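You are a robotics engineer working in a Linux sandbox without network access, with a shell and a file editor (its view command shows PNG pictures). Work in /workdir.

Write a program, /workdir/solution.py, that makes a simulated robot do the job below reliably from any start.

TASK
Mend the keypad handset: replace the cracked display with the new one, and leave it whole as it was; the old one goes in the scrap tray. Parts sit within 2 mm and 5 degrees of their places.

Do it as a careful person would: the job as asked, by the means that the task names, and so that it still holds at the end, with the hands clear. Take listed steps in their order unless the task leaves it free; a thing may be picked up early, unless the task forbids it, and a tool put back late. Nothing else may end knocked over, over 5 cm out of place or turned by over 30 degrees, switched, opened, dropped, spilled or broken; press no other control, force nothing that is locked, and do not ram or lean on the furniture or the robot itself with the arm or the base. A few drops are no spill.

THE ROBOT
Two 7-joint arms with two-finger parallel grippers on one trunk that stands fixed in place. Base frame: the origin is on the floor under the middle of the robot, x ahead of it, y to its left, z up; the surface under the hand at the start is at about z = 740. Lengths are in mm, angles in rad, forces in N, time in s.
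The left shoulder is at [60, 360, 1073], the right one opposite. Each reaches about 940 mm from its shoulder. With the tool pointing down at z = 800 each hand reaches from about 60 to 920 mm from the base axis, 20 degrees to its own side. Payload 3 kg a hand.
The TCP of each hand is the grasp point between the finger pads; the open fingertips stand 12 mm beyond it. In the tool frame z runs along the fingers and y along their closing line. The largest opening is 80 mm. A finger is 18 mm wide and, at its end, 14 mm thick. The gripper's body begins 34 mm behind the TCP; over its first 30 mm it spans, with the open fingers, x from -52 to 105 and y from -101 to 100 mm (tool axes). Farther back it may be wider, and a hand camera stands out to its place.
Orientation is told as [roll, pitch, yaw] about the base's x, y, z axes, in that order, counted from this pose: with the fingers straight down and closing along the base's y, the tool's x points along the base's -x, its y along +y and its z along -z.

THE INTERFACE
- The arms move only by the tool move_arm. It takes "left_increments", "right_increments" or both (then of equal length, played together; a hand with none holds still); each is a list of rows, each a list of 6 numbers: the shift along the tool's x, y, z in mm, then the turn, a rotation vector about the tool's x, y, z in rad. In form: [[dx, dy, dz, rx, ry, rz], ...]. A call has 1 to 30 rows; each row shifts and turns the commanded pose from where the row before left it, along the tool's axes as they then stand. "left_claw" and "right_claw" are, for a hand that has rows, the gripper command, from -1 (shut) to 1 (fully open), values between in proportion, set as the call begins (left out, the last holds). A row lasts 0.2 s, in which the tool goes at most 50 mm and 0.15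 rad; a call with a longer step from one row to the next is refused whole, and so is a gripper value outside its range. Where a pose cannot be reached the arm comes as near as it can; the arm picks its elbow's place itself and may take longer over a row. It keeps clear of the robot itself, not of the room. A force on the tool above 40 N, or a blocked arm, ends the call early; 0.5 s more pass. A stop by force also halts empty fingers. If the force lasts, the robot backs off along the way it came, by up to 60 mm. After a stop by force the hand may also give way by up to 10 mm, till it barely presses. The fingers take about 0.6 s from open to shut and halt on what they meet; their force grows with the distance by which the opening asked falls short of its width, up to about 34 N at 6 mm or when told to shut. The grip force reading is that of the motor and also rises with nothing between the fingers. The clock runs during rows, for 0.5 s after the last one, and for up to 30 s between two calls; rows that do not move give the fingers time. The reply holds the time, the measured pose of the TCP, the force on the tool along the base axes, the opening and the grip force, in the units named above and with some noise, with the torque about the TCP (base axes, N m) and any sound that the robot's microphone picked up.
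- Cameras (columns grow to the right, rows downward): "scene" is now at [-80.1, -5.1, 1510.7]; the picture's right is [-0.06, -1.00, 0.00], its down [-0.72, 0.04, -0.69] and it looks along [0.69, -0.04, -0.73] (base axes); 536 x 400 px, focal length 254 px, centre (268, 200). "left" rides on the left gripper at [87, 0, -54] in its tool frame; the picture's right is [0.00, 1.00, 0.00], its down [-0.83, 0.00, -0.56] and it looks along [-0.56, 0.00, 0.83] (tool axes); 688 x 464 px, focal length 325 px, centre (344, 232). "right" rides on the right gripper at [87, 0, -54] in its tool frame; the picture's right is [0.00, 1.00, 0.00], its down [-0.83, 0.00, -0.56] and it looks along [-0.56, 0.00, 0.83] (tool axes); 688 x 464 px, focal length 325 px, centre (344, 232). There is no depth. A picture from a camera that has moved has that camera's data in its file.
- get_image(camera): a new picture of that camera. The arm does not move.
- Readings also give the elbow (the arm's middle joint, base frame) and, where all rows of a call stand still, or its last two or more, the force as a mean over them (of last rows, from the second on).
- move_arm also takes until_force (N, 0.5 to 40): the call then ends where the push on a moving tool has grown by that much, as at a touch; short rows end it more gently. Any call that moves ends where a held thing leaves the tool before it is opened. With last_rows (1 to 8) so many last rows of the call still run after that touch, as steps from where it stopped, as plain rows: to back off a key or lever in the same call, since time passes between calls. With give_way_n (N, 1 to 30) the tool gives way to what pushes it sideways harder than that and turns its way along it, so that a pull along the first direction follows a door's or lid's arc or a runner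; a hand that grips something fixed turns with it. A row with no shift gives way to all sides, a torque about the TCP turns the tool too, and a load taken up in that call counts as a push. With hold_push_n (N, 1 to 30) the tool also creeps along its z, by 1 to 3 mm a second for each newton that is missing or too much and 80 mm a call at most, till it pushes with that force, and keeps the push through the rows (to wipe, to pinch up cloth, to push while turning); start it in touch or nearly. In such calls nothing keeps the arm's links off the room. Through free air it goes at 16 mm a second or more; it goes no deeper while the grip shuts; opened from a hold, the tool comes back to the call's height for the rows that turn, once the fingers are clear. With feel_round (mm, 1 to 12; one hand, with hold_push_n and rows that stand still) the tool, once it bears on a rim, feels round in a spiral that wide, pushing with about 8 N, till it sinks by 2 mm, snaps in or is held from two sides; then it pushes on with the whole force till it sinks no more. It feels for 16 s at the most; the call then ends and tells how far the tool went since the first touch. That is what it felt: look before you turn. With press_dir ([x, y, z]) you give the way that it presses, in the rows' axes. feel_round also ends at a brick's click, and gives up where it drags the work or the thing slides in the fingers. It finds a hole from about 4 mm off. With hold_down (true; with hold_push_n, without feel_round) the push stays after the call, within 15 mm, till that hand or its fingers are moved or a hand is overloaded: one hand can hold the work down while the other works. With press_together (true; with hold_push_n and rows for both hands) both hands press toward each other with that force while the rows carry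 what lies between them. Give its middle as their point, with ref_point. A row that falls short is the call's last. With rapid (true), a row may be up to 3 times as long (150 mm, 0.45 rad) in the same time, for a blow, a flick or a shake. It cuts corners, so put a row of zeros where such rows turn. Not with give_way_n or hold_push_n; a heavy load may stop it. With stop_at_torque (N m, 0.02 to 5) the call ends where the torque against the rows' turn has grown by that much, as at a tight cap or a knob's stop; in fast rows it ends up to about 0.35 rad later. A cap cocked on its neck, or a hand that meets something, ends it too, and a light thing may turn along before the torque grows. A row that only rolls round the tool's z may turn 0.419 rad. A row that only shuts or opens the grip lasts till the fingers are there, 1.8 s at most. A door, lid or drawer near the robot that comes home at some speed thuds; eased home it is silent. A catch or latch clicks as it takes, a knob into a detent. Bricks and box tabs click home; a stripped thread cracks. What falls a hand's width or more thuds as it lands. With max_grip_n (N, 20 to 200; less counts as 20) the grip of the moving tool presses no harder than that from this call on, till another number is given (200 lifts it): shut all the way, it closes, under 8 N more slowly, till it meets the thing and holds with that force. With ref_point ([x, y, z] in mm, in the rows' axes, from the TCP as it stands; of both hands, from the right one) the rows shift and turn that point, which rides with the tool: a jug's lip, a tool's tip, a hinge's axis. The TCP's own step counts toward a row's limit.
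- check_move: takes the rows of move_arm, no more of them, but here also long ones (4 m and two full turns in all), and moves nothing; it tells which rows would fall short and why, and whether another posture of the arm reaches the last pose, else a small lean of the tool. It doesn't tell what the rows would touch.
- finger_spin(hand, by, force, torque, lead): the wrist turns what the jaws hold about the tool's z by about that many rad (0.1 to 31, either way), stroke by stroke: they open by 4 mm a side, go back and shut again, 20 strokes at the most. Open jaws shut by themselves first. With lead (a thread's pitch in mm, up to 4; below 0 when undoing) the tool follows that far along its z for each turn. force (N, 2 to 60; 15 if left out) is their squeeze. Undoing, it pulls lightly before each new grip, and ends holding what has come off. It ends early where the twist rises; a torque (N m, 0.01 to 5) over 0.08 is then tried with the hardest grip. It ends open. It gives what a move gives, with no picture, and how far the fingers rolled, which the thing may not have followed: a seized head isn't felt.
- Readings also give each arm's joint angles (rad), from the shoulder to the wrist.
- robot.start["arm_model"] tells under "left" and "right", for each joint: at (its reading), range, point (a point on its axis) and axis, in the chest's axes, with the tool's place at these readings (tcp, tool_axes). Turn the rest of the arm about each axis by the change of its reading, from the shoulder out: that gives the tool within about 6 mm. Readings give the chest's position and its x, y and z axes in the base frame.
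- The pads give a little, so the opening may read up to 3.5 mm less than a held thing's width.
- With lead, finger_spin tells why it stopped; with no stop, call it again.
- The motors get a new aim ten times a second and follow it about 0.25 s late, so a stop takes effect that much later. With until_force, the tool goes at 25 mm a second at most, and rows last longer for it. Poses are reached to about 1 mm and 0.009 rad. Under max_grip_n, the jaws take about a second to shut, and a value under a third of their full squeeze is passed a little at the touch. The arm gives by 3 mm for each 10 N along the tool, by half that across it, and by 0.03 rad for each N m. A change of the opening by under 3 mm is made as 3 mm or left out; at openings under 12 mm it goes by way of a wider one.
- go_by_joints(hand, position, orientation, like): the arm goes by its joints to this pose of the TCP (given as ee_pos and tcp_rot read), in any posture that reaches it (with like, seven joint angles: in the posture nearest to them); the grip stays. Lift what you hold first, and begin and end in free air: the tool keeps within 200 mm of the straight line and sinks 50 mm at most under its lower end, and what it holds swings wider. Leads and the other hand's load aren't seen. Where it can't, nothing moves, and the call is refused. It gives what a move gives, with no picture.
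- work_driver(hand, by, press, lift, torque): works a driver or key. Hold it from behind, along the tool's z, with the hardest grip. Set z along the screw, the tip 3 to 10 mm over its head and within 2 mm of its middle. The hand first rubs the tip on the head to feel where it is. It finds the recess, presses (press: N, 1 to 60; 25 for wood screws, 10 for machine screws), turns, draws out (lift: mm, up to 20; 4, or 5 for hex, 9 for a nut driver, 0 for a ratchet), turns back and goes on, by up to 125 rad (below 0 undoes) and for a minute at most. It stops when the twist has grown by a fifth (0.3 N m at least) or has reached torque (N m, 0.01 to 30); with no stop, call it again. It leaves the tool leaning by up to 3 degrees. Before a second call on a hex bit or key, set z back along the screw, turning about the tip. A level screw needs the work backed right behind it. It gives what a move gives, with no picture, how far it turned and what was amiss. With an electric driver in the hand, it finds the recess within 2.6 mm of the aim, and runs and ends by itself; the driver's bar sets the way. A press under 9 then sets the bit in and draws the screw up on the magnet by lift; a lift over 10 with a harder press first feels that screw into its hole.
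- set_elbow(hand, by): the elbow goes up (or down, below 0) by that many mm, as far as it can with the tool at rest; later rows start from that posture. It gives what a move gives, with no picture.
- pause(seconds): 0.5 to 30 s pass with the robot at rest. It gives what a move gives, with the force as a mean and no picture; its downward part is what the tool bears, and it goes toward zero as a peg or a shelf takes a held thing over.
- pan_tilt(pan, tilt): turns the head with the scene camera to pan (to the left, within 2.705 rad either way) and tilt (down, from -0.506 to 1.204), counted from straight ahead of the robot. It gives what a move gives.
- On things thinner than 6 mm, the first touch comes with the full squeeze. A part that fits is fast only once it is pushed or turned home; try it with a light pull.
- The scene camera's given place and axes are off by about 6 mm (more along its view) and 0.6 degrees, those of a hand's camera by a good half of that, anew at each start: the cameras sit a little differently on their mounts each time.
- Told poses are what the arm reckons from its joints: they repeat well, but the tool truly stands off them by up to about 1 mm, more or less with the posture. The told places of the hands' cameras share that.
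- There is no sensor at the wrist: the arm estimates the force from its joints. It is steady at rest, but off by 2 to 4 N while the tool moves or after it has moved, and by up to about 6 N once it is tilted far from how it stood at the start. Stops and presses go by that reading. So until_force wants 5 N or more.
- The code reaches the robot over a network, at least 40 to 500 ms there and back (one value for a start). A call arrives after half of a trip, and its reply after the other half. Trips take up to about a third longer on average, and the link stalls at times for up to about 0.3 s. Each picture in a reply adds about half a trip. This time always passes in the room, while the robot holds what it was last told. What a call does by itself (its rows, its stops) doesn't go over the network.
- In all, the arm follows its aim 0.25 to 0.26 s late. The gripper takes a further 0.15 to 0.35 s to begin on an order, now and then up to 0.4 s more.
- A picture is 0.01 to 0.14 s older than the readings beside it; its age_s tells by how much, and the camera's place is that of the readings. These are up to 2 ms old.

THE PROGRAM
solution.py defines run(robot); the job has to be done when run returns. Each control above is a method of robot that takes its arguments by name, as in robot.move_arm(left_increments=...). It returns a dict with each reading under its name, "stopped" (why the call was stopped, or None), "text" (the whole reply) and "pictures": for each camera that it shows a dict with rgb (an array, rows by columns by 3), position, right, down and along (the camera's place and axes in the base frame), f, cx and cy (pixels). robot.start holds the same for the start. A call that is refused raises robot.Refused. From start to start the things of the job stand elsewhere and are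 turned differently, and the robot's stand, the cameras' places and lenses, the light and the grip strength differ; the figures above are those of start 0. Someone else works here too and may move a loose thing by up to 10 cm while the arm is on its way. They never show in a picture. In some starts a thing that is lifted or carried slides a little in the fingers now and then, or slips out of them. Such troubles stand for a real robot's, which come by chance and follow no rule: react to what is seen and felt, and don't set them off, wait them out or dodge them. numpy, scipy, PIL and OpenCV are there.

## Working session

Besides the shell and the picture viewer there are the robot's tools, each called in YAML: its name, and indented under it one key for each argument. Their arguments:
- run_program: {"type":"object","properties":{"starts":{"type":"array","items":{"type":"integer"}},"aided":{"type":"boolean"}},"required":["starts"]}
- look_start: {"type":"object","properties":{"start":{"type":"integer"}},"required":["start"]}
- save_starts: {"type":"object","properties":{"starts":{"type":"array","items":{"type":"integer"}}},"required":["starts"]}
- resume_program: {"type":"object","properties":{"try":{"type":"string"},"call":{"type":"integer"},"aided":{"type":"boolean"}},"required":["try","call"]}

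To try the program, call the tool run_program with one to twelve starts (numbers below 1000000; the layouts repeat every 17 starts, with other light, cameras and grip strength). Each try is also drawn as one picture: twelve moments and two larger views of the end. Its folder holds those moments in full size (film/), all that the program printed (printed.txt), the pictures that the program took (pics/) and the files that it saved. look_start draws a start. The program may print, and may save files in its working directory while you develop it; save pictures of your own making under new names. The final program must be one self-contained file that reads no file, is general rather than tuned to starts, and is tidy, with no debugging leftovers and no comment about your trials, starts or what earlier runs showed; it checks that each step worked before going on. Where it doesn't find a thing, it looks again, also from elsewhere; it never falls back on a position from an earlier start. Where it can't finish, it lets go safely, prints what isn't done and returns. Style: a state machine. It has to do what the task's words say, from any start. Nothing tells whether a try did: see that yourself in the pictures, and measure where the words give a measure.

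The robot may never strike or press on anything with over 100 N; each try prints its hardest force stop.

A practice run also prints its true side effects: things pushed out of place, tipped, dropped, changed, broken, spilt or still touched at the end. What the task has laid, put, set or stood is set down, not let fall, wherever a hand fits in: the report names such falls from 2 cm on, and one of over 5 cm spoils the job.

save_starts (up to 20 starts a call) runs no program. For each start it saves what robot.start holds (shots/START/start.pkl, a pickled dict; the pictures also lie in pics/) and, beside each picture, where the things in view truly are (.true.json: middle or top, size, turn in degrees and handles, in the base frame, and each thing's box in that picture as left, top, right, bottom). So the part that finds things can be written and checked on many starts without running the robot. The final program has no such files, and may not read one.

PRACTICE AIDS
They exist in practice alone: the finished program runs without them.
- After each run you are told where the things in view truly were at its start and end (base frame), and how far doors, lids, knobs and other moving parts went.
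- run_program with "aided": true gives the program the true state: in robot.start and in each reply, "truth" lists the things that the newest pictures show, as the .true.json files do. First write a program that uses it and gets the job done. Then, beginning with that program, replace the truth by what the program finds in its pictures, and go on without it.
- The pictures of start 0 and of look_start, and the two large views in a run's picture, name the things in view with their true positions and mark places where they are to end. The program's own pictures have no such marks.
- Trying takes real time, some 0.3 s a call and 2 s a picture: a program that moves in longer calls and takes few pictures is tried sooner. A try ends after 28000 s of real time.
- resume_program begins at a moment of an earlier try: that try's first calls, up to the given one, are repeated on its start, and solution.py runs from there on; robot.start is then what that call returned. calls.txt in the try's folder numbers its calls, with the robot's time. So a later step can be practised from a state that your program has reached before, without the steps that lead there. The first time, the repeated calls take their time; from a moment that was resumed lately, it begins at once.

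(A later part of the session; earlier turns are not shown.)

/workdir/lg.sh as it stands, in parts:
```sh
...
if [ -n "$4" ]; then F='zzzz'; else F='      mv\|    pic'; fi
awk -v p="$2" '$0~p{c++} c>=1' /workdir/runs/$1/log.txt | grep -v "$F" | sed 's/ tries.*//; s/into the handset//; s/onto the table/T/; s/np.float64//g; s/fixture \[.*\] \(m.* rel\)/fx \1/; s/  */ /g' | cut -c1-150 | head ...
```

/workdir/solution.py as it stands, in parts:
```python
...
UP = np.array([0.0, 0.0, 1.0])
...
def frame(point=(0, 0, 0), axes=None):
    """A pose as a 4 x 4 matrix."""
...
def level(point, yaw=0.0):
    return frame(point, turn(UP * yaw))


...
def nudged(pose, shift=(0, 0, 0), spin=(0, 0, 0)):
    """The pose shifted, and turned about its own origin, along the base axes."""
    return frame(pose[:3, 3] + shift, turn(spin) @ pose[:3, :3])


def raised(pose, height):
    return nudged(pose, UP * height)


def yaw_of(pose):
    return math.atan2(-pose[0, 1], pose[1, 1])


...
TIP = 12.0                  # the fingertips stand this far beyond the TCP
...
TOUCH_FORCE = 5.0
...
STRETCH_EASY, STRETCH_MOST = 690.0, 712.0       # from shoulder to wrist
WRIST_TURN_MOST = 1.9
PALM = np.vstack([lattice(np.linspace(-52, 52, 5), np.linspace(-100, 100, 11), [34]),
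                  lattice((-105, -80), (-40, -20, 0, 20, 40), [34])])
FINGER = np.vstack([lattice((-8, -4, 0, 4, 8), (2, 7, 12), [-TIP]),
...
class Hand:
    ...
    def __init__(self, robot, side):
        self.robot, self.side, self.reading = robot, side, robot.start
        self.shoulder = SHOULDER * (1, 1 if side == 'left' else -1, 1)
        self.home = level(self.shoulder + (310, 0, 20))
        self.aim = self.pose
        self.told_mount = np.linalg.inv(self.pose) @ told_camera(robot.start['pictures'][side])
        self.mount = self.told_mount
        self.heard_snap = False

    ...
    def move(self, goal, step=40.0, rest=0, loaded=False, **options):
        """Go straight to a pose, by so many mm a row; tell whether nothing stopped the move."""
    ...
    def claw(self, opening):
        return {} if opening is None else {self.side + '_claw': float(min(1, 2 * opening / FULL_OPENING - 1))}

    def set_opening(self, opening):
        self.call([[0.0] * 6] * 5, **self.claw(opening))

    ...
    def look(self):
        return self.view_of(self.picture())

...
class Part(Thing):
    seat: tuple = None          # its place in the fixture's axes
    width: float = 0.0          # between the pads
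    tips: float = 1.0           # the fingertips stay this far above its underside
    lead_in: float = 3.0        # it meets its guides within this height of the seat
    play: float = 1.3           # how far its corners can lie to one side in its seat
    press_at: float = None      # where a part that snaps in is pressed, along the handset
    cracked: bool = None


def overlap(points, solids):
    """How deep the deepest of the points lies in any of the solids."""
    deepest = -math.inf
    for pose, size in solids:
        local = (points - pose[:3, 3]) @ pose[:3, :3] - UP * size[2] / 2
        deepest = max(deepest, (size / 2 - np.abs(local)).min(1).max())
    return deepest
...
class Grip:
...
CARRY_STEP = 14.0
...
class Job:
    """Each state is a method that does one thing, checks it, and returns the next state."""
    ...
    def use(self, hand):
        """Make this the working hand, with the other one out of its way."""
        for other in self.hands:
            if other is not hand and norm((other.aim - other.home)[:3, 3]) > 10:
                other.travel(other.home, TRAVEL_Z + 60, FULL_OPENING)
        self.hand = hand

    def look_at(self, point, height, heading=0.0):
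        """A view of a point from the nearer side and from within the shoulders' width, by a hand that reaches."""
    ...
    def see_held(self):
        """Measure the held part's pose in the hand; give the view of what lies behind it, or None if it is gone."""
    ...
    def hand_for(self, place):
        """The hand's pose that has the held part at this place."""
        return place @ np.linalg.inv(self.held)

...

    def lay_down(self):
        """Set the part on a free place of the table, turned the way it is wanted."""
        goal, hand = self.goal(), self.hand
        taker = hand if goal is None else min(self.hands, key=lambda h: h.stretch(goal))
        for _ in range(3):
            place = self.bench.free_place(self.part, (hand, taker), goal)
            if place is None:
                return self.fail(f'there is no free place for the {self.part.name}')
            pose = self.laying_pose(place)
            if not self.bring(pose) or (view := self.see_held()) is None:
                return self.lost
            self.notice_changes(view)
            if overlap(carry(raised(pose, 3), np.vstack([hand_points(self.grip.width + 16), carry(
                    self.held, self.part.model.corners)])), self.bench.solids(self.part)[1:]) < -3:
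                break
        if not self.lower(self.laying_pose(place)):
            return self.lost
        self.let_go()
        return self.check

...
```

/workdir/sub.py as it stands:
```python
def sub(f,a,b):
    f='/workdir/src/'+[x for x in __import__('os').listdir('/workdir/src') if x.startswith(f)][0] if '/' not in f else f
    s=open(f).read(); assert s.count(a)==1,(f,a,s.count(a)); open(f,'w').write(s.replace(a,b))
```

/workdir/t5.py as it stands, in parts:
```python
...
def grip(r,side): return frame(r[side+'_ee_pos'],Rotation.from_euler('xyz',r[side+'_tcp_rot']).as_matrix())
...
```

```bash
cd /workdir; cat src/p1_geom.py src/p2_models.py src/p3_vision.py
```

```text
# ------------------------------------------------------------------ geometry

UP = np.array([0.0, 0.0, 1.0])
FINGERS_DOWN = np.diag([-1.0, 1.0, -1.0])


def frame(point=(0, 0, 0), axes=None):
    """A pose as a 4 x 4 matrix."""
    pose = np.eye(4)
    pose[:3, 3] = point
    if axes is not None:
        pose[:3, :3] = axes
    return pose


def turn(vector):
    return Rotation.from_rotvec(vector).as_matrix()


def turn_between(start, end):
    """The rotation vector, in base axes, that takes one pose's axes to another's."""
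    return Rotation.from_matrix(end[:3, :3] @ start[:3, :3].T).as_rotvec()


def level(point, yaw=0.0):
    return frame(point, turn(UP * yaw))


def carry(pose, points):
    return np.asarray(points, float) @ pose[:3, :3].T + pose[:3, 3]


def nudged(pose, shift=(0, 0, 0), spin=(0, 0, 0)):
    """The pose shifted, and turned about its own origin, along the base axes."""
    return frame(pose[:3, 3] + shift, turn(spin) @ pose[:3, :3])


def raised(pose, height):
    return nudged(pose, UP * height)


def yaw_of(pose):
    return math.atan2(-pose[0, 1], pose[1, 1])


def tilt_of(pose):
    return math.acos(min(1.0, abs(pose[2, 2])))


def wrap(angle):
    return (angle + math.pi) % math.tau - math.pi


def norm(vector):
    return float(np.linalg.norm(vector))


def lattice(*axes):
    return np.stack(np.meshgrid(*axes, indexing='ij'), -1).reshape(-1, len(axes)).astype(float)


# --------------------------------------------------------------- edge models
# A thing's own axes: x toward the handset's display end, y to its left, z up,
# with the origin in the middle of its underside.

LIGHT, DARK, BLUE, GREEN, RED, ORANGE = range(6)
CHANNELS = np.array([[1 / 3, 1 / 3, 1 / 3], [-1 / 3, -1 / 3, -1 / 3], [-0.5, -0.5, 1.0],
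                     [-0.8, 1.0, -0.2], [1.0, -1.0, 0.0], [0.6, 0.4, -1.0]], np.float32)
STEP, EITHER, LINE = range(3)


def edge(start, end, z, channel, kind=STEP, wall=0.0, pitch=2.5):
    """Samples of an edge; a STEP has more of the channel on its left.

    Where the wall under the edge faces the camera, the edge shows at its foot.
    """
    start, end = np.array(start, float), np.array(end, float)
    length = norm(end - start)
    count = max(1, round(length / pitch))
    dx, dy = (end - start) / length
    return [(*(start + (end - start) * (i + 0.5) / count), z, dy, -dx, 0, wall, channel, kind)
            for i in range(count)]


def outline(x0, x1, y0, y1, z, channel, kind=STEP, wall=0.0, corner=1.0, hole=False, pitch=2.5):
    """The four sides of a rectangle, short of its corners."""
    sides = [((x0 + corner, y0), (x1 - corner, y0)), ((x1, y0 + corner), (x1, y1 - corner)),
             ((x1 - corner, y1), (x0 + corner, y1)), ((x0, y1 - corner), (x0, y0 + corner))]
    return [sample for side in sides
            for sample in edge(*(side[::-1] if hole else side), z, channel, kind, wall, pitch)]


def disc(x, y, radius, z, channel, count):
    angles = np.arange(count) * math.tau / count
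    return [(x + radius * c, y + radius * s, z, c, s, 0, 0, channel, STEP)
            for c, s in zip(np.cos(angles), np.sin(angles))]


class Model:
    """A thing's size, its edges, and one mark (place and channel) to look for first."""

    def __init__(self, size, samples, mark=(0, 0, 0), mark_channel=DARK, mark_radius=2.0, grain=1.0):
        table = np.array(samples, np.float32)
        self.size = np.array(size, float)
        self.points, self.normals, self.walls = table[:, :3], table[:, 3:6], table[:, 6]
        self.channels, self.kinds = table[:, 7].astype(int), table[:, 8].astype(int)
        self.mark, self.mark_channel, self.mark_radius = np.array(mark, float), mark_channel, mark_radius
        self.grain = grain
        self.corners = lattice((-0.5, 0.5), (-0.5, 0.5), (0, 1)) * self.size


COVER = Model(
    (112, 48, 8),
    outline(-56, 56, -24, 24, 7.5, BLUE, wall=7.4, corner=9)
    + outline(-47.7, -4.3, -19.7, 19.7, 8, BLUE, wall=1.4, corner=2, hole=True)
    + outline(4.9, 44.8, -16.9, 16.9, 8, BLUE, corner=2, hole=True)
    + edge((50, -5), (50, 5), 8, DARK, LINE, pitch=1.5),
    mark=(0, 0, 8), mark_channel=BLUE, mark_radius=4.5)

KEYPAD = Model(
    (46, 42, 4),
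    outline(9.35, 20.7, 6.75, 18.75, 3.95, GREEN, pitch=1.5)
    + outline(9.35, 20.7, -18.75, -6.75, 3.95, RED, pitch=1.5)
    + edge((8.85, -5), (8.85, 5), 3.95, LIGHT, pitch=1.2)
    + edge((-20, -18.75), (9, -18.75), 3.95, LIGHT, EITHER, wall=2)
    + edge((9, 18.75), (-20, 18.75), 3.95, LIGHT, EITHER, wall=2)
    + edge((-20.85, 18), (-20.85, -18), 3.95, LIGHT, EITHER, wall=2)
    + [s for y in (-6.35, 6.35) for s in edge((-20, y), (9, y), 3.95, DARK, LINE, pitch=2)]
    + [s for x in (-13.7, -6.1, 1.5) for s in edge((x, -18), (x, 18), 3.95, DARK, LINE)],
    mark=(15, -12.75, 4), mark_channel=RED, mark_radius=5.0)

FRAME = Model(
    (104, 44, 5),
    outline(-47.2, -5, -19.1, 19.1, 5, LIGHT)
    + [s for x in np.linspace(-43.12, -10.04, 5) for y in (-12.55, 0, 12.55) for s in disc(x, y, 2.35, 5, DARK, 6)]
    + outline(-52, 52, -22, 22, 5, LIGHT, EITHER, wall=5.1, corner=5, pitch=3.5)
    + outline(3.95, 43.95, -17, 17, 5, LIGHT, EITHER, wall=0.3, corner=2, hole=True),
    mark=(-26.6, 0, 5), mark_channel=DARK, mark_radius=2.3)

DISPLAY = Model(
    (46, 38, 4),
    outline(-17.3, 21.3, -17.4, 17.4, 4, DARK, pitch=2)
    + outline(-22.7, -18.7, -10.9, 10.9, 4.15, ORANGE, corner=0.6, pitch=1.0)
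    + outline(-23, 23, -19.05, 19.05, 4, LIGHT, wall=3.9),
    mark=(-20.7, 0, 4), mark_channel=ORANGE, mark_radius=2.2)

FIXTURE_EDGES = (
    edge((-62, -30.8), (62, -30.8), 21.3, DARK, wall=12.65, pitch=3)
    + edge((62, 30.8), (-62, 30.8), 21.3, DARK, wall=12.65, pitch=3)
    + edge((-63.9, 29), (-63.9, 12), 21.3, DARK, wall=12.65, pitch=1.5)
    + edge((-63.9, -12), (-63.9, -29), 21.3, DARK, wall=12.65, pitch=1.5)
    + [s for x in (-71, 71) for y in (-43, 43) for s in disc(x, y, 1.52, 9.6, DARK, 12)]
    + outline(-79, 79, -51.2, 51.2, 8.2, LIGHT, EITHER, wall=8.5, corner=8, pitch=6))
FIXTURE = Model((160, 102, 22), FIXTURE_EDGES)
BARE_FIXTURE = Model((160, 102, 22), FIXTURE_EDGES + outline(-54.3, 54.3, -22.35, 22.35, 29, GREEN, corner=9))

TRAY = Model(
    (100, 130, 26), outline(-50, 50, -65, 65, 26, ORANGE, wall=26, corner=10, pitch=4),
    mark=(0, 0, 4), mark_channel=ORANGE, mark_radius=45, grain=3.0)

BOARD = Model(
    (100, 90, 4), outline(-50, 50, -45, 45, 4, RED, wall=4, corner=10, pitch=4),
    mark=(0, 0, 4), mark_channel=RED, mark_radius=45, grain=3.0)


# The edges of the two open finger pads, in axes whose z points toward the camera.
PAD_AXES = frame(axes=np.array([[0, 0, -1], [0, -1, 0], [-1, 0, 0]]))
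PADS = Model(
    (1, 1, 1),
    edge((8, 48.75), (-4.5, 48.75), 9.9, DARK, pitch=1) + edge((-4.5, -48.75), (8, -48.75), 9.9, DARK, pitch=1)
    + [s for y in (42.7, -47.7) for s in edge((9.1, y), (9.1, y + 5), 9.9, DARK, pitch=0.6)]
    + [s for y in (47.7, -42.7) for s in edge((-5.45, y), (-5.45, y - 5), -8.1, DARK, pitch=0.6)])


# -------------------------------------------------------------------- vision

@dataclass
class Fit:
    pose: np.ndarray
    match: float    # share of the edges in sight that were found in their places
    sight: float    # share of all edges that are in sight
    merit: float    # a finer measure of both, to choose between fits

    @property
    def good(self):
        return self.match > 0.55 and self.sight > 0.45


def best_of(fits):
    return max(fits, key=lambda fit: fit.merit)


def told_camera(picture):
    axes = np.array([picture['right'], picture['down'], picture['along']], float).T
    return frame(picture['position'], Rotation.from_matrix(axes).as_matrix())


class View:
    """A picture with its camera's pose, split into colour channels."""

    def __init__(self, picture, camera):
        rgb = np.asarray(picture['rgb'], np.float32) / 255
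        pixels = rgb[::4, ::4].reshape(-1, 3)
        mean = pixels.mean(1)
        grey = pixels[(np.ptp(pixels, axis=1) < 0.35 * mean) & (mean > 0.15) & (mean < 0.9)]
        if len(grey):
            rgb = rgb / np.median(grey / grey.mean(1, keepdims=True), axis=0).astype(np.float32)
        self.planes = np.ascontiguousarray((rgb @ CHANNELS.T).transpose(2, 0, 1))
        self.height, self.width = rgb.shape[:2]
        self.focal = float(picture['f'])
        self.middle = np.array([picture['cx'] - 0.5, picture['cy'] - 0.5], np.float32)
        self.camera = camera
        self.hidden = np.zeros(rgb.shape[:2], np.uint8)
        self.blurs = {}

    def blurred(self, sigma):
        sigma = max(0.5, round(sigma * 2) / 2)
        if sigma not in self.blurs:
            self.blurs[sigma] = np.array([cv2.GaussianBlur(p, (0, 0), sigma) for p in self.planes])
        return self.blurs[sigma]

    def pixel(self, local):
        return local[..., :2] / np.maximum(local[..., 2:], 1) * self.focal + self.middle

    def project(self, points):
        return self.pixel(carry(np.linalg.inv(self.camera), points))

    def onto(self, pixels, z):
        """Where the rays through these pixels meet the level plane at height z."""
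        flat = (np.asarray(pixels, float) - self.middle) / self.focal
        rays = np.concatenate([flat, np.ones_like(flat[..., :1])], -1) @ self.camera[:3, :3].T
        return self.camera[:3, 3] + rays * (z - self.camera[2, 3]) / np.minimum(rays[..., 2:], -1e-3)

    def scale_at(self, point):
        """Pixels to the millimetre."""
        return self.focal / max(30.0, (point - self.camera[:3, 3]) @ self.camera[:3, 2])

    def behind(self, corners):
        """The same view, less what the convex body with these corners covers."""
        other = copy.copy(self)
        hull = cv2.convexHull(np.clip(self.project(corners), -4000, 4000).astype(np.int32))
        other.hidden = cv2.fillConvexPoly(self.hidden.copy(), hull, 1)
        return other

    def index(self, pixels):
        """Flat indices of the pixels, and whether they are in sight."""
        x, y = (pixels[..., 0] + 0.5).astype(np.int32), (pixels[..., 1] + 0.5).astype(np.int32)
        inside = (x > 2) & (x < self.width - 3) & (y > 2) & (y < self.height - 3)
        flat = np.where(inside, y * self.width + x, 0)
        return flat, inside & (self.hidden.ravel()[flat] == 0)

    def sample(self, channels, pixels):
        """Smooth values at an array of pixels; each row has its own channel."""
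        rows = np.clip(pixels[..., 1], 0, self.height - 1) + np.reshape(channels, (-1, 1)) * self.height
        return cv2.remap(self.blurred(0.5).reshape(-1, self.width), pixels[..., 0].astype(np.float32),
                         rows.astype(np.float32), cv2.INTER_CUBIC, borderMode=cv2.BORDER_REPLICATE)

    def scores(self, model, poses, reach):
        """For each pose, how well the two sides of the model's edges differ as they should."""
        use = np.flatnonzero(model.kinds != LINE)
        points, normals, walls = model.points[use], model.normals[use], model.walls[use]
        planes = self.blurred(0.45 * reach * self.scale_at(poses[0, :3, 3])).ravel()
        offsets = model.channels[use] * self.height * self.width
        either = model.kinds[use] == EITHER
        result = []
        for first in range(0, len(poses), 2000):
            local = (np.linalg.inv(self.camera) @ poses[first:first + 2000]).astype(np.float32)
            axes = local[:, :3, :3].transpose(0, 2, 1)
            at, out = points @ axes + local[:, None, :3, 3], normals @ axes
            at -= ((np.einsum('ijk,ijk->ij', at, out) < 0) * walls)[..., None] * axes[:, None, 2]
            inner, inner_seen = self.index(self.pixel(at - reach * out))
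            outer, outer_seen = self.index(self.pixel(at + reach * out))
            step = planes[inner + offsets] - planes[outer + offsets]
            step = np.where(either, 0.6 * np.abs(step), step)
            result.append((step / (np.abs(step) + 0.08) * (inner_seen & outer_seen)).mean(1))
        return np.concatenate(result)

    def measure(self, model, pose, reach):
        """Look across each edge sample: its point, normal in the picture, offset and weight."""
        points, normals = carry(pose, model.points), model.normals @ pose[:3, :3].T
        facing = np.einsum('ij,ij->i', self.camera[:3, 3] - points, normals) > 0
        points = points - np.outer(facing * model.walls, pose[:3, 2])
        pixels = self.project(points)
        along = self.project(points + 0.1 * np.cross(pose[:3, 2], normals)) - pixels
        along /= np.linalg.norm(along, axis=1, keepdims=True) + 1e-9
        across = along[:, ::-1] * [1, -1]
        across *= np.sign(np.einsum('ij,ij->i', across, self.project(points + 0.1 * normals) - pixels))[:, None]
        steps = np.arange(-reach - 2.5, reach + 2.6, 0.5)
        line = pixels[:, None] + steps[:, None] * across[:, None]
        profile = sum(self.sample(model.channels, line + a * along[:, None]) for a in (-0.8, 0, 0.8)) / 3
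        slope = profile[:, 2:-6] - profile[:, 6:-2]
        ridge = profile[:, 4:-4] - np.maximum(profile[:, :-8], profile[:, 8:]) / 2 \
            - (profile[:, :-8] + profile[:, 8:]) / 4
        kinds = model.kinds[:, None]
        response = np.where(kinds == STEP, slope, np.where(kinds == EITHER, np.abs(slope), ridge))
        before, here, after, steps = response[:, :-2], response[:, 1:-1], response[:, 2:], steps[5:-5]
        peaks = np.where((here >= before) & (here > after), np.maximum(here, 0), 0)
        best = np.argmax(np.sqrt(peaks) * np.exp(-0.5 * (steps / reach) ** 2), axis=1)
        before, here, after, peak = (v[np.arange(len(best)), best] for v in (before, here, after, peaks))
        offset = steps[best] + 0.25 * np.clip((before - after) / np.minimum(before + after - 2 * here, -1e-6), -1, 1)
        seen = self.index(pixels)[1]
        return points, across, offset, np.clip((peak - 0.015) / 0.05, 0, 1) * seen, seen

    def refine(self, model, pose, prior, spread, reaches=(4, 3, 2, 2, 1.5)):
        """Least squares on the edges, held to a prior pose within its spread (3 shifts, 3 turns)."""
        stiffness = np.diag(1 / np.square(spread))
        for reach in reaches:
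            points, across, offset, weight, seen = self.measure(model, pose, reach)
            local = carry(np.linalg.inv(self.camera), points)
            slope = np.column_stack([across, -np.einsum('ij,ij->i', across, local[:, :2]) / local[:, 2]])
            slope = (slope * self.focal / local[:, 2:]) @ self.camera[:3, :3].T
            rows = np.hstack([slope, np.cross(points - pose[:3, 3], slope)])
            pull = np.concatenate([prior[:3, 3] - pose[:3, 3], turn_between(pose, prior)])
            change = np.zeros(6)
            for width in (0.7 * reach, 0.4 * reach, 0.3 * reach):
                trust = 4 * weight / (1 + ((offset - rows @ change) / width) ** 2) ** 2
                change = np.linalg.solve(rows.T * trust @ rows + stiffness, rows.T * trust @ offset + stiffness @ pull)
            pose = nudged(pose, change[:3], change[3:])
        miss, weight = np.abs(offset - rows @ change), np.minimum(1, 2 * weight) / max(1, seen.sum())
        return Fit(pose, weight @ (miss < 0.9), seen.mean(), weight @ np.exp(-(miss / 0.7) ** 2) * seen.mean() ** 0.5)

    def track(self, model, guess, spread):
        """Fit the model near a guess: a narrowing random search, least squares, and hops out of a poor fit."""
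        random = np.random.default_rng(0)
        spread = np.array(spread, float)
        centre, scatter = np.zeros((1, 6)), spread
        for reach, count in ((2.2, 2000), (1.6, 1000), (1.1, 700), (0.8, 500)):
            trials = centre[random.integers(len(centre), size=count)] + random.normal(size=(count, 6)) * scatter
            trials[:len(centre)] = centre
            poses = np.tile(guess, (count, 1, 1))
            poses[:, :3, :3] = turn(trials[:, 3:]) @ guess[:3, :3]
            poses[:, :3, 3] += trials[:, :3]
            score = self.scores(model, poses, reach * model.grain) - 0.002 * np.square(trials / spread).sum(1)
            order = np.argsort(-score)
            centre = trials[order[:12]]
            scatter = np.minimum(0.55 * scatter, np.array([1, 1, 1, 0.05, 0.05, 0.04]) * reach * 0.6)
        fit = best_of([self.refine(model, poses[order[0]], guess, spread),
                       self.refine(model, guess, guess, spread, (2, 2, 1.5))])
        for _ in range(3 if fit.match > 0.45 else 0):
            hops = random.normal(size=(10, 6)) * np.minimum(spread, (0.8, 0.8, 0.8, 0.03, 0.05, 0.02))
            fit = best_of([fit] + [self.refine(model, nudged(fit.pose, hop[:3], hop[3:]), guess, spread, (4, 2, 1.5))
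                                   for hop in hops])
        return fit

    def marks(self, model, centre, radius):
        """Places near the centre that look like the model's mark."""
        z = centre[2] + model.mark[2]
        sigma = 0.55 * model.mark_radius * self.scale_at(centre)
        plane = self.planes[model.mark_channel]
        blobs = cv2.GaussianBlur(plane, (0, 0), sigma) - cv2.GaussianBlur(plane, (0, 0), 2 * sigma)
        strength = np.where(self.hidden, 0, blobs)
        pixels = np.argwhere(strength > 0.006)[:, ::-1]
        places = self.onto(pixels, z)
        near = np.linalg.norm(places[:, :2] - centre[:2], axis=1) < radius + norm(model.mark[:2])
        pixels, places = pixels[near], places[near]
        order = np.argsort(-strength[pixels[:, 1], pixels[:, 0]])
        first = np.unique(np.round(places[order, :2] / (3 * model.grain)), axis=0, return_index=True)[1]
        return places[order[np.sort(first)[:400]]]

    def search(self, model, centre, radius, spread):
        """Fits of the model in any heading within the radius of the centre, best first."""
        places = self.marks(model, np.asarray(centre, float), radius)
        if not len(places):
            return []
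        headings = turn(np.outer(np.arange(60) * math.tau / 60, UP))
        poses = np.tile(np.eye(4), (len(places), 60, 1, 1))
        poses[..., :3, :3] = headings
        poses[..., :3, 3] = places[:, None] - headings @ model.mark
        poses = poses.reshape(-1, 4, 4)
        score = self.scores(model, poses, 2.2 * model.grain)
        ends = poses[:, :2, 3] + poses[:, :2, 0] * 30
        fits = []
        for _ in range(6):
            best = np.argmax(score)
            fits.append(self.track(model, poses[best], spread))
            score[np.linalg.norm(poses[:, :2, 3] - poses[best, :2, 3], axis=1)
                  + np.linalg.norm(ends - ends[best], axis=1) < 12 * model.grain] = -1
        return sorted((fit for fit in fits if fit.good), key=lambda fit: -fit.merit)

    def colour_share(self, model, pose):
        """How much of what is in sight of a tray's or board's floor has that thing's colour."""
        spots = lattice(np.linspace(-0.33, 0.33, 7), np.linspace(-0.33, 0.33, 7), [0]) * model.size + model.mark
        flat, seen = self.index(self.project(carry(pose, spots)))
        colours = self.planes.reshape(len(CHANNELS), -1)[:, flat[seen]]
        own = colours[model.mark_channel]
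        return np.sum((own > 0.1) & (own >= colours[BLUE:].max(0))) / max(8, seen.sum())

    def shows_cracks(self, pose):
        """Whether the glass of the display at this pose has bright lines in it."""
        pixels = self.project(carry(pose, lattice(np.arange(-13, 17, 0.5), np.arange(-13, 13, 0.5), [4])))
        glass = self.sample(LIGHT, pixels.reshape(60, -1, 2))
        lines = cv2.morphologyEx(cv2.GaussianBlur(glass, (0, 0), 1), cv2.MORPH_TOPHAT, np.ones((9, 9)))
        return bool(np.percentile(lines, 93) > 0.035)
```

```bash
cd /workdir; grep -n "" runs/023_start205/log.txt | grep -v '      mv\|    pic' | awk '/STATE scrap/{c++} c>=1' | sed 's/np.float64//g' | cut -c1-200 | head -40; cat sv.py dev/wrap.py dev/fuzz.py
```

```text
177:STATE scrap cracked display into the scrap tray tries 1 mis 0 cpu 8
180:        TRUTH cracked display [638.0, -35.0, 783.0] 0.0 0
181:    held True [0.39 -0.06 -13.00 | -0.1 0.1 -0.0] m0.76 s0.89 n1
186:STATE lost cracked display into the scrap tray tries 1 mis 0 cpu 8
188:STATE find cracked display into the scrap tray tries 1 mis 0 cpu 8
191:        TRUTH cracked display [597.0, 211.0, 746.0] 196.0 180
192:    spot cracked display False [602.41 224.81 740.00 | 0.2 0.9 0.3] m0.52 s1.00 n14 
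195:    spot cracked display False [602.41 224.81 740.00 | 0.2 0.9 0.3] m0.52 s1.00 n14 
198:    spot cracked display False [602.41 224.81 740.00 | 0.2 0.9 0.3] m0.50 s1.00 n14 
201:    spot cracked display False [602.41 224.81 740.00 | 0.2 0.9 0.3] m0.58 s1.00 n14 
204:    spot cracked display False [602.41 224.81 740.00 | 0.2 0.9 0.3] m0.47 s1.00 n14 
207:    spot cracked display True [622.74 -56.30 735.08 | -12.8 -0.4 -169.5] m0.59 s1.00 n14 
208:STATE judge cracked display into the scrap tray tries 1 mis 0 cpu 17
209:STATE choose_grip cracked display into the scrap tray tries 1 mis 0 cpu 17
210:    grip None
211:STATE drag cracked display into the scrap tray tries 2 mis 0 cpu 18
219:STATE find cracked display into the scrap tray tries 2 mis 0 cpu 18
222:    spot cracked display False [622.74 -56.30 735.08 | -12.8 -0.4 -169.5] m1.00 s1.00 n14 
225:    spot cracked display True [612.48 -22.14 740.88 | 4.5 -1.4 177.9] m1.00 s0.94 n14 
226:STATE judge cracked display into the scrap tray tries 2 mis 0 cpu 22
227:STATE choose_grip cracked display into the scrap tray tries 2 mis 0 cpu 22
228:    grip None
229:STATE drag cracked display into the scrap tray tries 3 mis 0 cpu 23
237:STATE find cracked display into the scrap tray tries 3 mis 0 cpu 23
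240:    spot cracked display True [616.20 -35.51 743.04 | 12.0 -3.7 168.7] m1.00 s1.00 n14 
241:STATE judge cracked display into the scrap tray tries 3 mis 0 cpu 25
242:STATE choose_grip cracked display into the scrap tray tries 3 mis 0 cpu 25
243:    grip None
244:STATE drag cracked display into the scrap tray tries 4 mis 0 cpu 26
252:STATE find cracked display into the scrap tray tries 4 mis 0 cpu 26
256:    spot cracked display True [622.21 -31.25 733.45 | 19.4 1.6 164.8] m1.00 s1.00 n14 
257:STATE judge cracked display into the scrap tray tries 4 mis 0 cpu 28
258:STATE choose_grip cracked display into the scrap tray tries 4 mis 0 cpu 28
259:    grip None
260:    grip None
261:STATE drag cracked display into the scrap tray tries 5 mis 0 cpu 30
269:STATE find cracked display into the scrap tray tries 5 mis 0 cpu 30
273:    spot cracked display False [622.21 -31.25 733.45 | 19.4 1.6 164.8] m1.00 s1.00 n14 
276:    spot cracked display True [651.64 -29.73 750.52 | -3.3 -16.0 -1.6] m0.65 s0.76 n14 rel [13.42 5.55 -18.27 | -3.3 -15.8 -1.6] err 15.14 -18.27 -10.95
277:STATE judge cracked display into the scrap tray tries 5 mis 0 cpu 34
# show saved views: python sv.py run_glob scale cols x0,x1,y0,y1 n n n
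from dv import *
run,sc,cols,box=sys.argv[1],float(sys.argv[2]),int(sys.argv[3]),sys.argv[4]
ims=[]
for n in sys.argv[5:]:
    r=run
    if ':' in n: r,n=n.split(':')
    pic,v,t=loadv(glob.glob(f'/workdir/runs/{r}')[0].replace('/workdir/runs/',''),int(n)) if False else loadv(pathlib.Path(f'/workdir/runs/{r}'),int(n))
    im=pic['rgb'][::-1,::-1,::-1]
    if box!='all':
        x0,x1,y0,y1=map(int,box.split(',')); im=im[y0:y1,x0:x1]
    im=cv2.resize(im,None,fx=sc,fy=sc,interpolation=cv2.INTER_CUBIC); cv2.putText(im,n,(5,20),0,.7,(0,255,255),2); ims.append(im)
sheet(ims,cols)


# ---------------- development wrapper
import pickle, time as _time, traceback
_LOG=None; _N=[0]; _T={}
def _log(*a): print(*a,file=_LOG,flush=True)
def _ps(T): return '[%.2f %.2f %.2f | %.1f %.1f %.1f]'%(*T[:3,3],*np.degrees(Rotation.from_matrix(T[:3,:3]).as_euler('xyz')))
class _R:
    def __init__(s,r): s.r=r; s.start=r.start; s.Refused=r.Refused; s.truth(r.start)
    def truth(s,r):
        for t in r.get('truth',[]):
            if 'centre' in t and t['name']!='leaflet':
                v=(t['centre'],t['yaw']+90,t['tilt'])
                if _T.get(t['name'])!=v: _log('        TRUTH',t['name'],*v)
                _T[t['name']]=v
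    def move_arm(s,**k):
        r=s.r.move_arm(**k); sd='left' if 'left_increments' in k else 'right'
        h=[l for l in r['text'].splitlines() if l.startswith('heard')]
        _log('      mv',sd[0],len(k[sd+'_increments']),{a:round(b,2) for a,b in k.items() if 'incr' not in a} or '','t',r['time'],r[sd+'_ee_pos'],np.degrees(r[sd+'_tcp_rot']).round(1),'F',r[sd+'_contact_force'],'gap',r[sd+'_finger_gap'],'el',int(r[sd+'_elbow'][1]),(r['stopped'] or '')[:75],*h)
        return r
    def get_image(s,**k):
        r=s.r.get_image(**k); _N[0]+=1; _log('    pic',_N[0],k['camera']); s.truth(r); return r
def _wrap(cls,name,after=None,before=None):
    f=getattr(cls,name)
    def g(self,*a,**k):
        if before: before(self,*a)
        r=f(self,*a,**k)
        if after: after(self,r,*a)
        return r
    setattr(cls,name,g)
for _n in 'survey measure_fixture next_step find choose_grip grasp route lay_down scrap carry_in line_up lower_in press lost check judge finish give_up'.split()+[n for n in ('drag','turn_over','inspect') if hasattr(Job,n)]:
    _wrap(Job,_n,before=lambda s,n=_n:_log('STATE',n,s.steps and s.part.name,s.steps and s.destination,'tries',s.tries,'mis',s.misfits,'cpu %.0f'%_time.process_time()))
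_F=[]
_wrap(View,'track',after=lambda s,r,*a:_F.append(r))
def _best():
    b=max(_F,key=lambda f:f.match*f.sight**.5) if _F else None; n=len(_F); _F.clear()
    return 'm%.2f s%.2f n%d'%(b.match,b.sight,n) if b else ''
def _rel(s,t):
    return ('rel '+_ps(np.linalg.inv(s.bench.seat(t))@t.pose)+' err %.2f %.2f %.2f'%s.bench.seat_error(t)) if isinstance(t,Part) and s.bench.fixture.pose is not None and t.pose is not None and norm((t.pose-s.bench.seat(t))[:3,3])<25 else ''
_wrap(Job,'spot',before=lambda s,*a:_F.clear(),after=lambda s,r,t,*a:_log('    spot',t.name,r,_ps(t.pose) if t.pose is not None else None,_best(),_rel(s,t)))
_wrap(Job,'refit_fixture',before=lambda s,*a:_F.clear(),after=lambda s,r,*a:_log('    fixture',_ps(s.bench.fixture.pose),_best(),_rel(s,s.part) if s.held is not None else ''))
_wrap(Job,'see_held',before=lambda s,*a:_F.clear(),after=lambda s,r,*a:_log('    held',r is not None,_ps(s.held),_best()))
_wrap(Job,'measure_frame',before=lambda s,*a:_F.clear(),after=lambda s,r,*a:_log('    frame',r,_best(),_rel(s,s.bench.frame)))
def _keep(s,v,p): pickle.dump(dict(jpg=cv2.imencode('.png',np.asarray(p['rgb'])[...,::-1])[1],f=p['f'],cx=p['cx'],cy=p['cy'],camera=v.camera,hidden=cv2.imencode('.png',v.hidden)[1],truth=dict(_T)),open('v%03d.pkl'%_N[0],'wb'))
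_wrap(Hand,'view_of',after=_keep)
_pg=plan_grip
def plan_grip(*a):
    g=_pg(*a); _log('    grip',g and (g.hand.side,_ps(g.pose),g.width,g.opening,round(g.cost,1),round(g.hand.stretch(g.pose)))); return g
def run(robot):
    global _LOG; _LOG=open('log.txt','w')
    try: Job(_R(robot)).run()
    except Exception: _log(traceback.format_exc()); raise

_mv=Hand.move; _RS=[None]; _DROPS=[0]
def _fuzz(self,goal,step=40.0,rest=0,loaded=False,**o):
    if _RS[0] is None: _RS[0]=np.random.default_rng(int(abs(self.robot.start['left_ee_pos'][0]*1000+self.robot.start['right_ee_pos'][1]*77))+FUZZ_SEED)
    r=_RS[0]
    d=(goal-self.aim)[:3,3]
    if step==CARRY_STEP and norm(d)>60 and _DROPS[0]<FUZZ_MOST and r.random()<FUZZ_P:
        _DROPS[0]+=1
        f=r.uniform(0.0,0.92); a=self.aim.copy(); sp=turn_between(a,goal); g=min(1,f+60/norm(d))
        _mv(self,nudged(a,f*d,f*sp),step)
        _log('      mv FUZZ drop')
        _mv(self,nudged(a,g*d,g*sp),step,**self.claw(self.gap+6))
        self.set_opening(0)
        return False
    return _mv(self,goal,step,rest,loaded,**o)
Hand.move=_fuzz
```

```bash
cd /workdir; grep -n "pic \|FUZZ" runs/023_start205/log.txt | awk -F: '$1>175 && $1<230'; sed -n 182,188p runs/023_start205/log.txt | cut -c1-220;  awk '/STATE lost keypad into/{c++} c>=1' runs/023_start202/log.txt | sed 's/np.float64//g' | grep -v '      mv' | cut -c1-170 | head -50
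```

```text
179:    pic 20 left
183:      mv FUZZ drop
190:    pic 21 left
194:    pic 22 left
197:    pic 23 left
200:    pic 24 left
203:    pic 25 left
206:    pic 26 left
221:    pic 27 left
224:    pic 28 left
      mv l 15  t 157.8 [610.0, 166.3, 794.4] [0.3 0.8 0.3] F [0.0, -0.3, 0.5] gap 36.9 el 304 
      mv FUZZ drop
      mv l 5 {'left_claw': 0.07} t 159.5 [602.4, 225.2, 793.8] [0.3 0.8 0.3] F [0.1, -0.5, 0.1] gap 42.8 el 326 
      mv l 5 {'left_claw': -1.0} t 161.8 [602.2, 224.8, 794.2] [0.3 0.8 0.3] F [0.1, -0.7, 0.5] gap 0.0 el 326 
STATE lost cracked display into the scrap tray tries 1 mis 0 cpu 8
      mv l 3  t 163.1 [602.4, 225.0, 818.5] [0.3 0.8 0.3] F [-0.1, -0.2, 0.3] gap 0.0 el 328 
STATE find cracked display into the scrap tray tries 1 mis 0 cpu 8
STATE lost keypad into the handset tries 1 mis 0 cpu 34
STATE find keypad into the handset tries 1 mis 0 cpu 34
    pic 64 right
        TRUTH keypad [641.0, -89.0, 742.0] 11.0 180
    spot keypad False [737.20 -85.87 740.00 | -0.2 0.2 0.4] m0.34 s1.00 n14 
    pic 65 right
    spot keypad False [737.20 -85.87 740.00 | -0.2 0.2 0.4] m0.27 s1.00 n14 
    pic 66 right
    spot keypad False [737.20 -85.87 740.00 | -0.2 0.2 0.4] m0.31 s1.00 n14 
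    pic 67 right
    spot keypad False [737.20 -85.87 740.00 | -0.2 0.2 0.4] m0.50 s1.00 n14 
    pic 68 right
    spot keypad False [737.20 -85.87 740.00 | -0.2 0.2 0.4] m0.41 s1.00 n14 
    pic 69 right
    spot keypad True [955.04 -262.04 739.33 | -15.6 -24.1 -30.5] m0.66 s1.00 n14 
STATE judge keypad into the handset tries 1 mis 0 cpu 39
STATE inspect keypad into the handset tries 1 mis 0 cpu 39
    pic 70 right
    fixture [763.65 -85.03 739.76 | 0.1 0.2 0.0] m0.82 s1.00 n1 
    spot display frame True [763.78 -85.07 768.85 | 0.0 0.4 0.2] m0.94 s1.00 n1 rel [0.01 -0.01 0.09 | -0.0 0.1 0.2] err 0.16 0.09 0.21
    frame None m0.94 s1.00 n1 rel [0.01 -0.01 0.09 | -0.0 0.1 0.2] err 0.16 0.09 0.21
STATE choose_grip keypad into the handset tries 1 mis 0 cpu 40
    grip None
STATE drag keypad into the handset tries 2 mis 0 cpu 40
STATE give_up keypad into the handset tries 2 mis 0 cpu 41
```

```bash
cd /workdir; python sv.py 023_start205 1.5 2 150,550,100,400 21 24 023_start202:64 023_start202:66
```

```text
(no output)
```

View /workdir/pics/m.png

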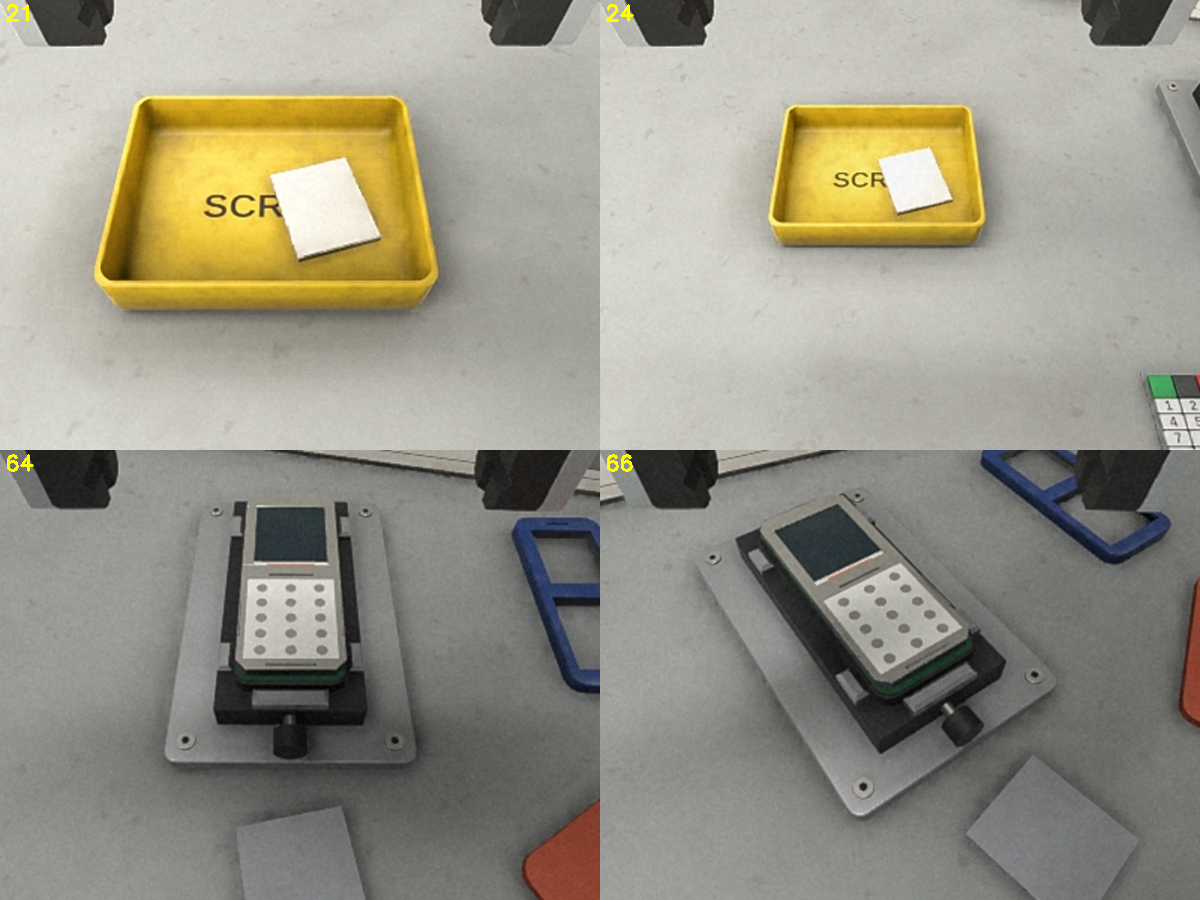

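```bash
cd /workdir; cp -r src src_v022; cat sub.py dv.py; python - <<'E'
from sub import sub
sub('p4', """        self.home = level(self.shoulder + (310, 0, 20))
""", """        self.home = level(self.shoulder + (310, 0, 20))
        self.inward = frame(MEETING, turn((-math.copysign(QUARTER, self.shoulder[1]), 0, 0)))
""")
sub('p4', """WRIST_TURN_MOST = 1.9
""", """WRIST_TURN_MOST = 1.9
MEETING = np.array([470.0, 0.0, 940.0])         # where one hand passes a part to the other
""")
sub('p1', """FINGERS_DOWN =""", """QUARTER = math.pi / 2
FINGERS_DOWN =""")
sub('p6', """    def lay_down(self):
""", """    def turn_over(self):
        \"\"\"Hold the part on edge between the hands, and let the other hand take it from the far side.\"\"\"
        giver, part = self.hand, self.part
        taker, = (hand for hand in self.hands if hand is not giver)
        length, _, thickness = part.model.size
        quarters = round(yaw_of(self.held) / QUARTER)
        place = giver.inward @ level((0, 0, 0), quarters * QUARTER)
        shown = self.hand_for(place)
        pose, width = taker.inward @ frame(UP * (TIP - thickness - 1)), part.width
        if length > 60:
            aside = shown[0, 3] - place[0, 3]
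            pose = nudged(pose, (aside - math.copysign(26, aside), 0, 0))
        else:
            pose = pose @ level((0, 0, 0), -math.copysign(QUARTER, taker.shoulder[1]))
            width = part.width if quarters % 2 else length
        if not (giver.move(raised(giver.aim, MEETING[2] - giver.aim[2, 3]), CARRY_STEP)
                and giver.move(shown, CARRY_STEP, rest=2)):
            return self.lost
        taker.move(pose @ frame(UP * 60), rest=2, **taker.claw(width + 14))
        taker.look()
        taker.move(pose @ frame(UP * 14), 10, rest=1)
        if taker.move(pose, 4, rest=2, until_force=2 * TOUCH_FORCE):
            for opening in (width + 1, width - 3, 0):
                taker.set_opening(opening)
        taken = width - 3.5 < taker.gap < width + 2
        if taken:
            part.turn()
            self.held = np.linalg.inv(taker.pose) @ place @ frame(UP * thickness, turn((math.pi, 0, 0)))
            self.hand, self.grip = taker, Grip(taker, pose, width, width + 14, 0.0)
        free = giver if taken else taker
        free.set_opening(max(free.gap, self.grip.width) + 14)
        free.move(free.aim @ frame(UP * 60), 10)
        self.use(self.hand)
        return self.lay_down if self.hand.move(level(MEETING), CARRY_STEP) else self.lost

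    def lay_down(self):
""")
sub('p5', """    cracked: bool = None

""", """    cracked: bool = None
    reverse: Model = None       # the model of the side that is down
    face_down: bool = False

    def turn(self):
        self.model, self.reverse = self.reverse, self.model
        self.face_down = not self.face_down

""")
E
cat > dev/flip0.py <<'E'

# experiment: turn every part over and look at it
def _route(self):
    self.see_held()
    self.part.reverse=self.part.model
    return self.turn_over
Job.route=_route
def _check(self):
    self.hand.look()
    p=self.part.pose[:3,3]
    self.look_at(p,140); self.look_at(p,130,0.6); self.look_at(p,220)
    if self.part is self.bench.old: return self.finish
    return self.next_step
Job.check=_check
E
cat src/p*.py dev/wrap.py dev/flip0.py > solution.py; python -m py_compile solution.py
```

```text
def sub(f,a,b):
    f='/workdir/src/'+[x for x in __import__('os').listdir('/workdir/src') if x.startswith(f)][0] if '/' not in f else f
    s=open(f).read(); assert s.count(a)==1,(f,a,s.count(a)); open(f,'w').write(s.replace(a,b))
import pickle,glob,json,time,sys,pathlib
src=''.join(open(f).read() for f in sorted(glob.glob('/workdir/src/p[0-5]*.py')))
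exec(src)
def loadpic(f):
    r=pickle.load(open(f,'rb'))
    if 'pictures' in r: return list(r['pictures'].values())[0], r.get('truth',[])
    return r,[]
def tpose(t,h):
    c=t['centre']; return level([c[0],c[1],c[2]-h/2],math.radians(t['yaw']+90))
def draw(pic,view,items,sc=3,crop=None,flip=True):
    im=cv2.resize(np.asarray(pic['rgb'])[...,::-1].copy(),None,fx=sc,fy=sc,interpolation=cv2.INTER_CUBIC)
    hm=cv2.resize(view.hidden,None,fx=sc,fy=sc,interpolation=cv2.INTER_NEAREST)
    cs,_=cv2.findContours(hm,cv2.RETR_LIST,cv2.CHAIN_APPROX_SIMPLE); cv2.drawContours(im,cs,-1,(255,0,255),1)
    allp=[]
    for m,T in items:
        P,ac,off,w,seen=view.measure(m,T,2)
        px=view.project(P); allp.append(px)
        for p,a,o,ww,s in zip(px,ac,off,w,seen):
            q=tuple(int(v) for v in np.clip((p+.5)*sc,-9999,9999))
            cv2.circle(im,q,1 if sc<3 else 2,(0,255,0) if ww>.3 and abs(o)<.9 else (0,0,255) if s else (255,0,0),-1)
    if crop=='auto' and allp:
        a=np.vstack(allp); lo=np.maximum(a.min(0)-15,0)*sc; hi=(a.max(0)+15)*sc
        im=im[int(lo[1]):int(hi[1]),int(lo[0]):int(hi[0])]
    return im[::-1,::-1].copy() if flip else im
def sheet(ims,cols,out='/workdir/pics/m.png',maxw=1900):
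    h=max(i.shape[0] for i in ims); w=max(i.shape[1] for i in ims); rows=(len(ims)+cols-1)//cols
    W=np.zeros((h*rows,w*cols,3),np.uint8)
    for k,i in enumerate(ims): W[k//cols*h:k//cols*h+i.shape[0],k%cols*w:k%cols*w+i.shape[1]]=i
    s=min(1,maxw/max(W.shape[:2]))
    cv2.imwrite(out,cv2.resize(W,None,fx=s,fy=s,interpolation=cv2.INTER_AREA))
def ps(T): 
    return '[%7.2f %7.2f %7.2f | %6.2f %6.2f %7.2f]'%(*T[:3,3],*np.degrees(Rotation.from_matrix(T[:3,:3]).as_euler('xyz')))
def loadv(run,n):
    d=glob.glob(f'/workdir/runs/{run}*')[0] if isinstance(run,str) else run
    r=pickle.load(open(f'{d}/v{n:03d}.pkl','rb'))
    pic=dict(rgb=cv2.imdecode(r['jpg'],1)[...,::-1].copy(),f=r['f'],cx=r['cx'],cy=r['cy'])
    v=View(pic,r['camera']); v.hidden=cv2.imdecode(r['hidden'],0)
    return pic,v,r['truth']
def P(x,y,z,r=0,p=0,w=0): return frame((x,y,z),Rotation.from_euler('xyz',np.radians([r,p,w])).as_matrix())
```

run_program:
  starts: [0,3]
  aided: true

```text
start 0: the program ran to its end; ended at 322 s after 181 calls; force stops 0; side effects: none; picture: runs/024_start0/film.png
truly, at the start (base frame, mm): new display middle [522.0, -187.0, 756.0], turned -56.0 degrees; keypad middle [638.0, -85.0, 776.0], turned -90.0 degrees; phone body middle [664.0, -85.0, 767.0], turned -90.0 degrees; display frame middle [664.0, -85.0, 772.0], turned -90.0 degrees; front cover middle [664.0, -85.0, 773.0], turned -90.0 degrees; cracked display middle [688.0, -85.0, 771.0], turned -90.0 degrees; scrap tray top [649.0, 185.0, 744.0], turned -90.0 degrees; red parts board middle [522.0, -187.0, 747.0], turned -56.0 degrees; scrap tray middle [649.0, 185.0, 753.0], turned -90.0 degrees; leaflet middle [912.0, -117.0, 873.0], turned -86.0 degrees
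truly, at the end (base frame, mm): 
The new display is in, the handset is shut, and the cracked display lies in the scrap tray.

start 3: the program ran to its end; ended at 293 s after 155 calls; force stops 0; side effects: none; picture: runs/024_start3/film.png
truly, at the start (base frame, mm): new display middle [534.0, -171.0, 756.0], turned -72.0 degrees; keypad middle [638.0, 15.0, 776.0], turned -90.0 degrees; phone body middle [664.0, 15.0, 767.0], turned -90.0 degrees; display frame middle [664.0, 15.0, 772.0], turned -90.0 degrees; front cover middle [664.0, 15.0, 773.0], turned -90.0 degrees; cracked display middle [688.0, 15.0, 771.0], turned -90.0 degrees; scrap tray top [649.0, 285.0, 744.0], turned -90.0 degrees; red parts board middle [534.0, -171.0, 747.0], turned -72.0 degrees; scrap tray middle [649.0, 285.0, 753.0], turned -90.0 degrees
truly, at the end (base frame, mm): 
The front cover slipped out of the fingers.
The new display is in, the handset is shut, and the cracked display lies in the scrap tray.
```

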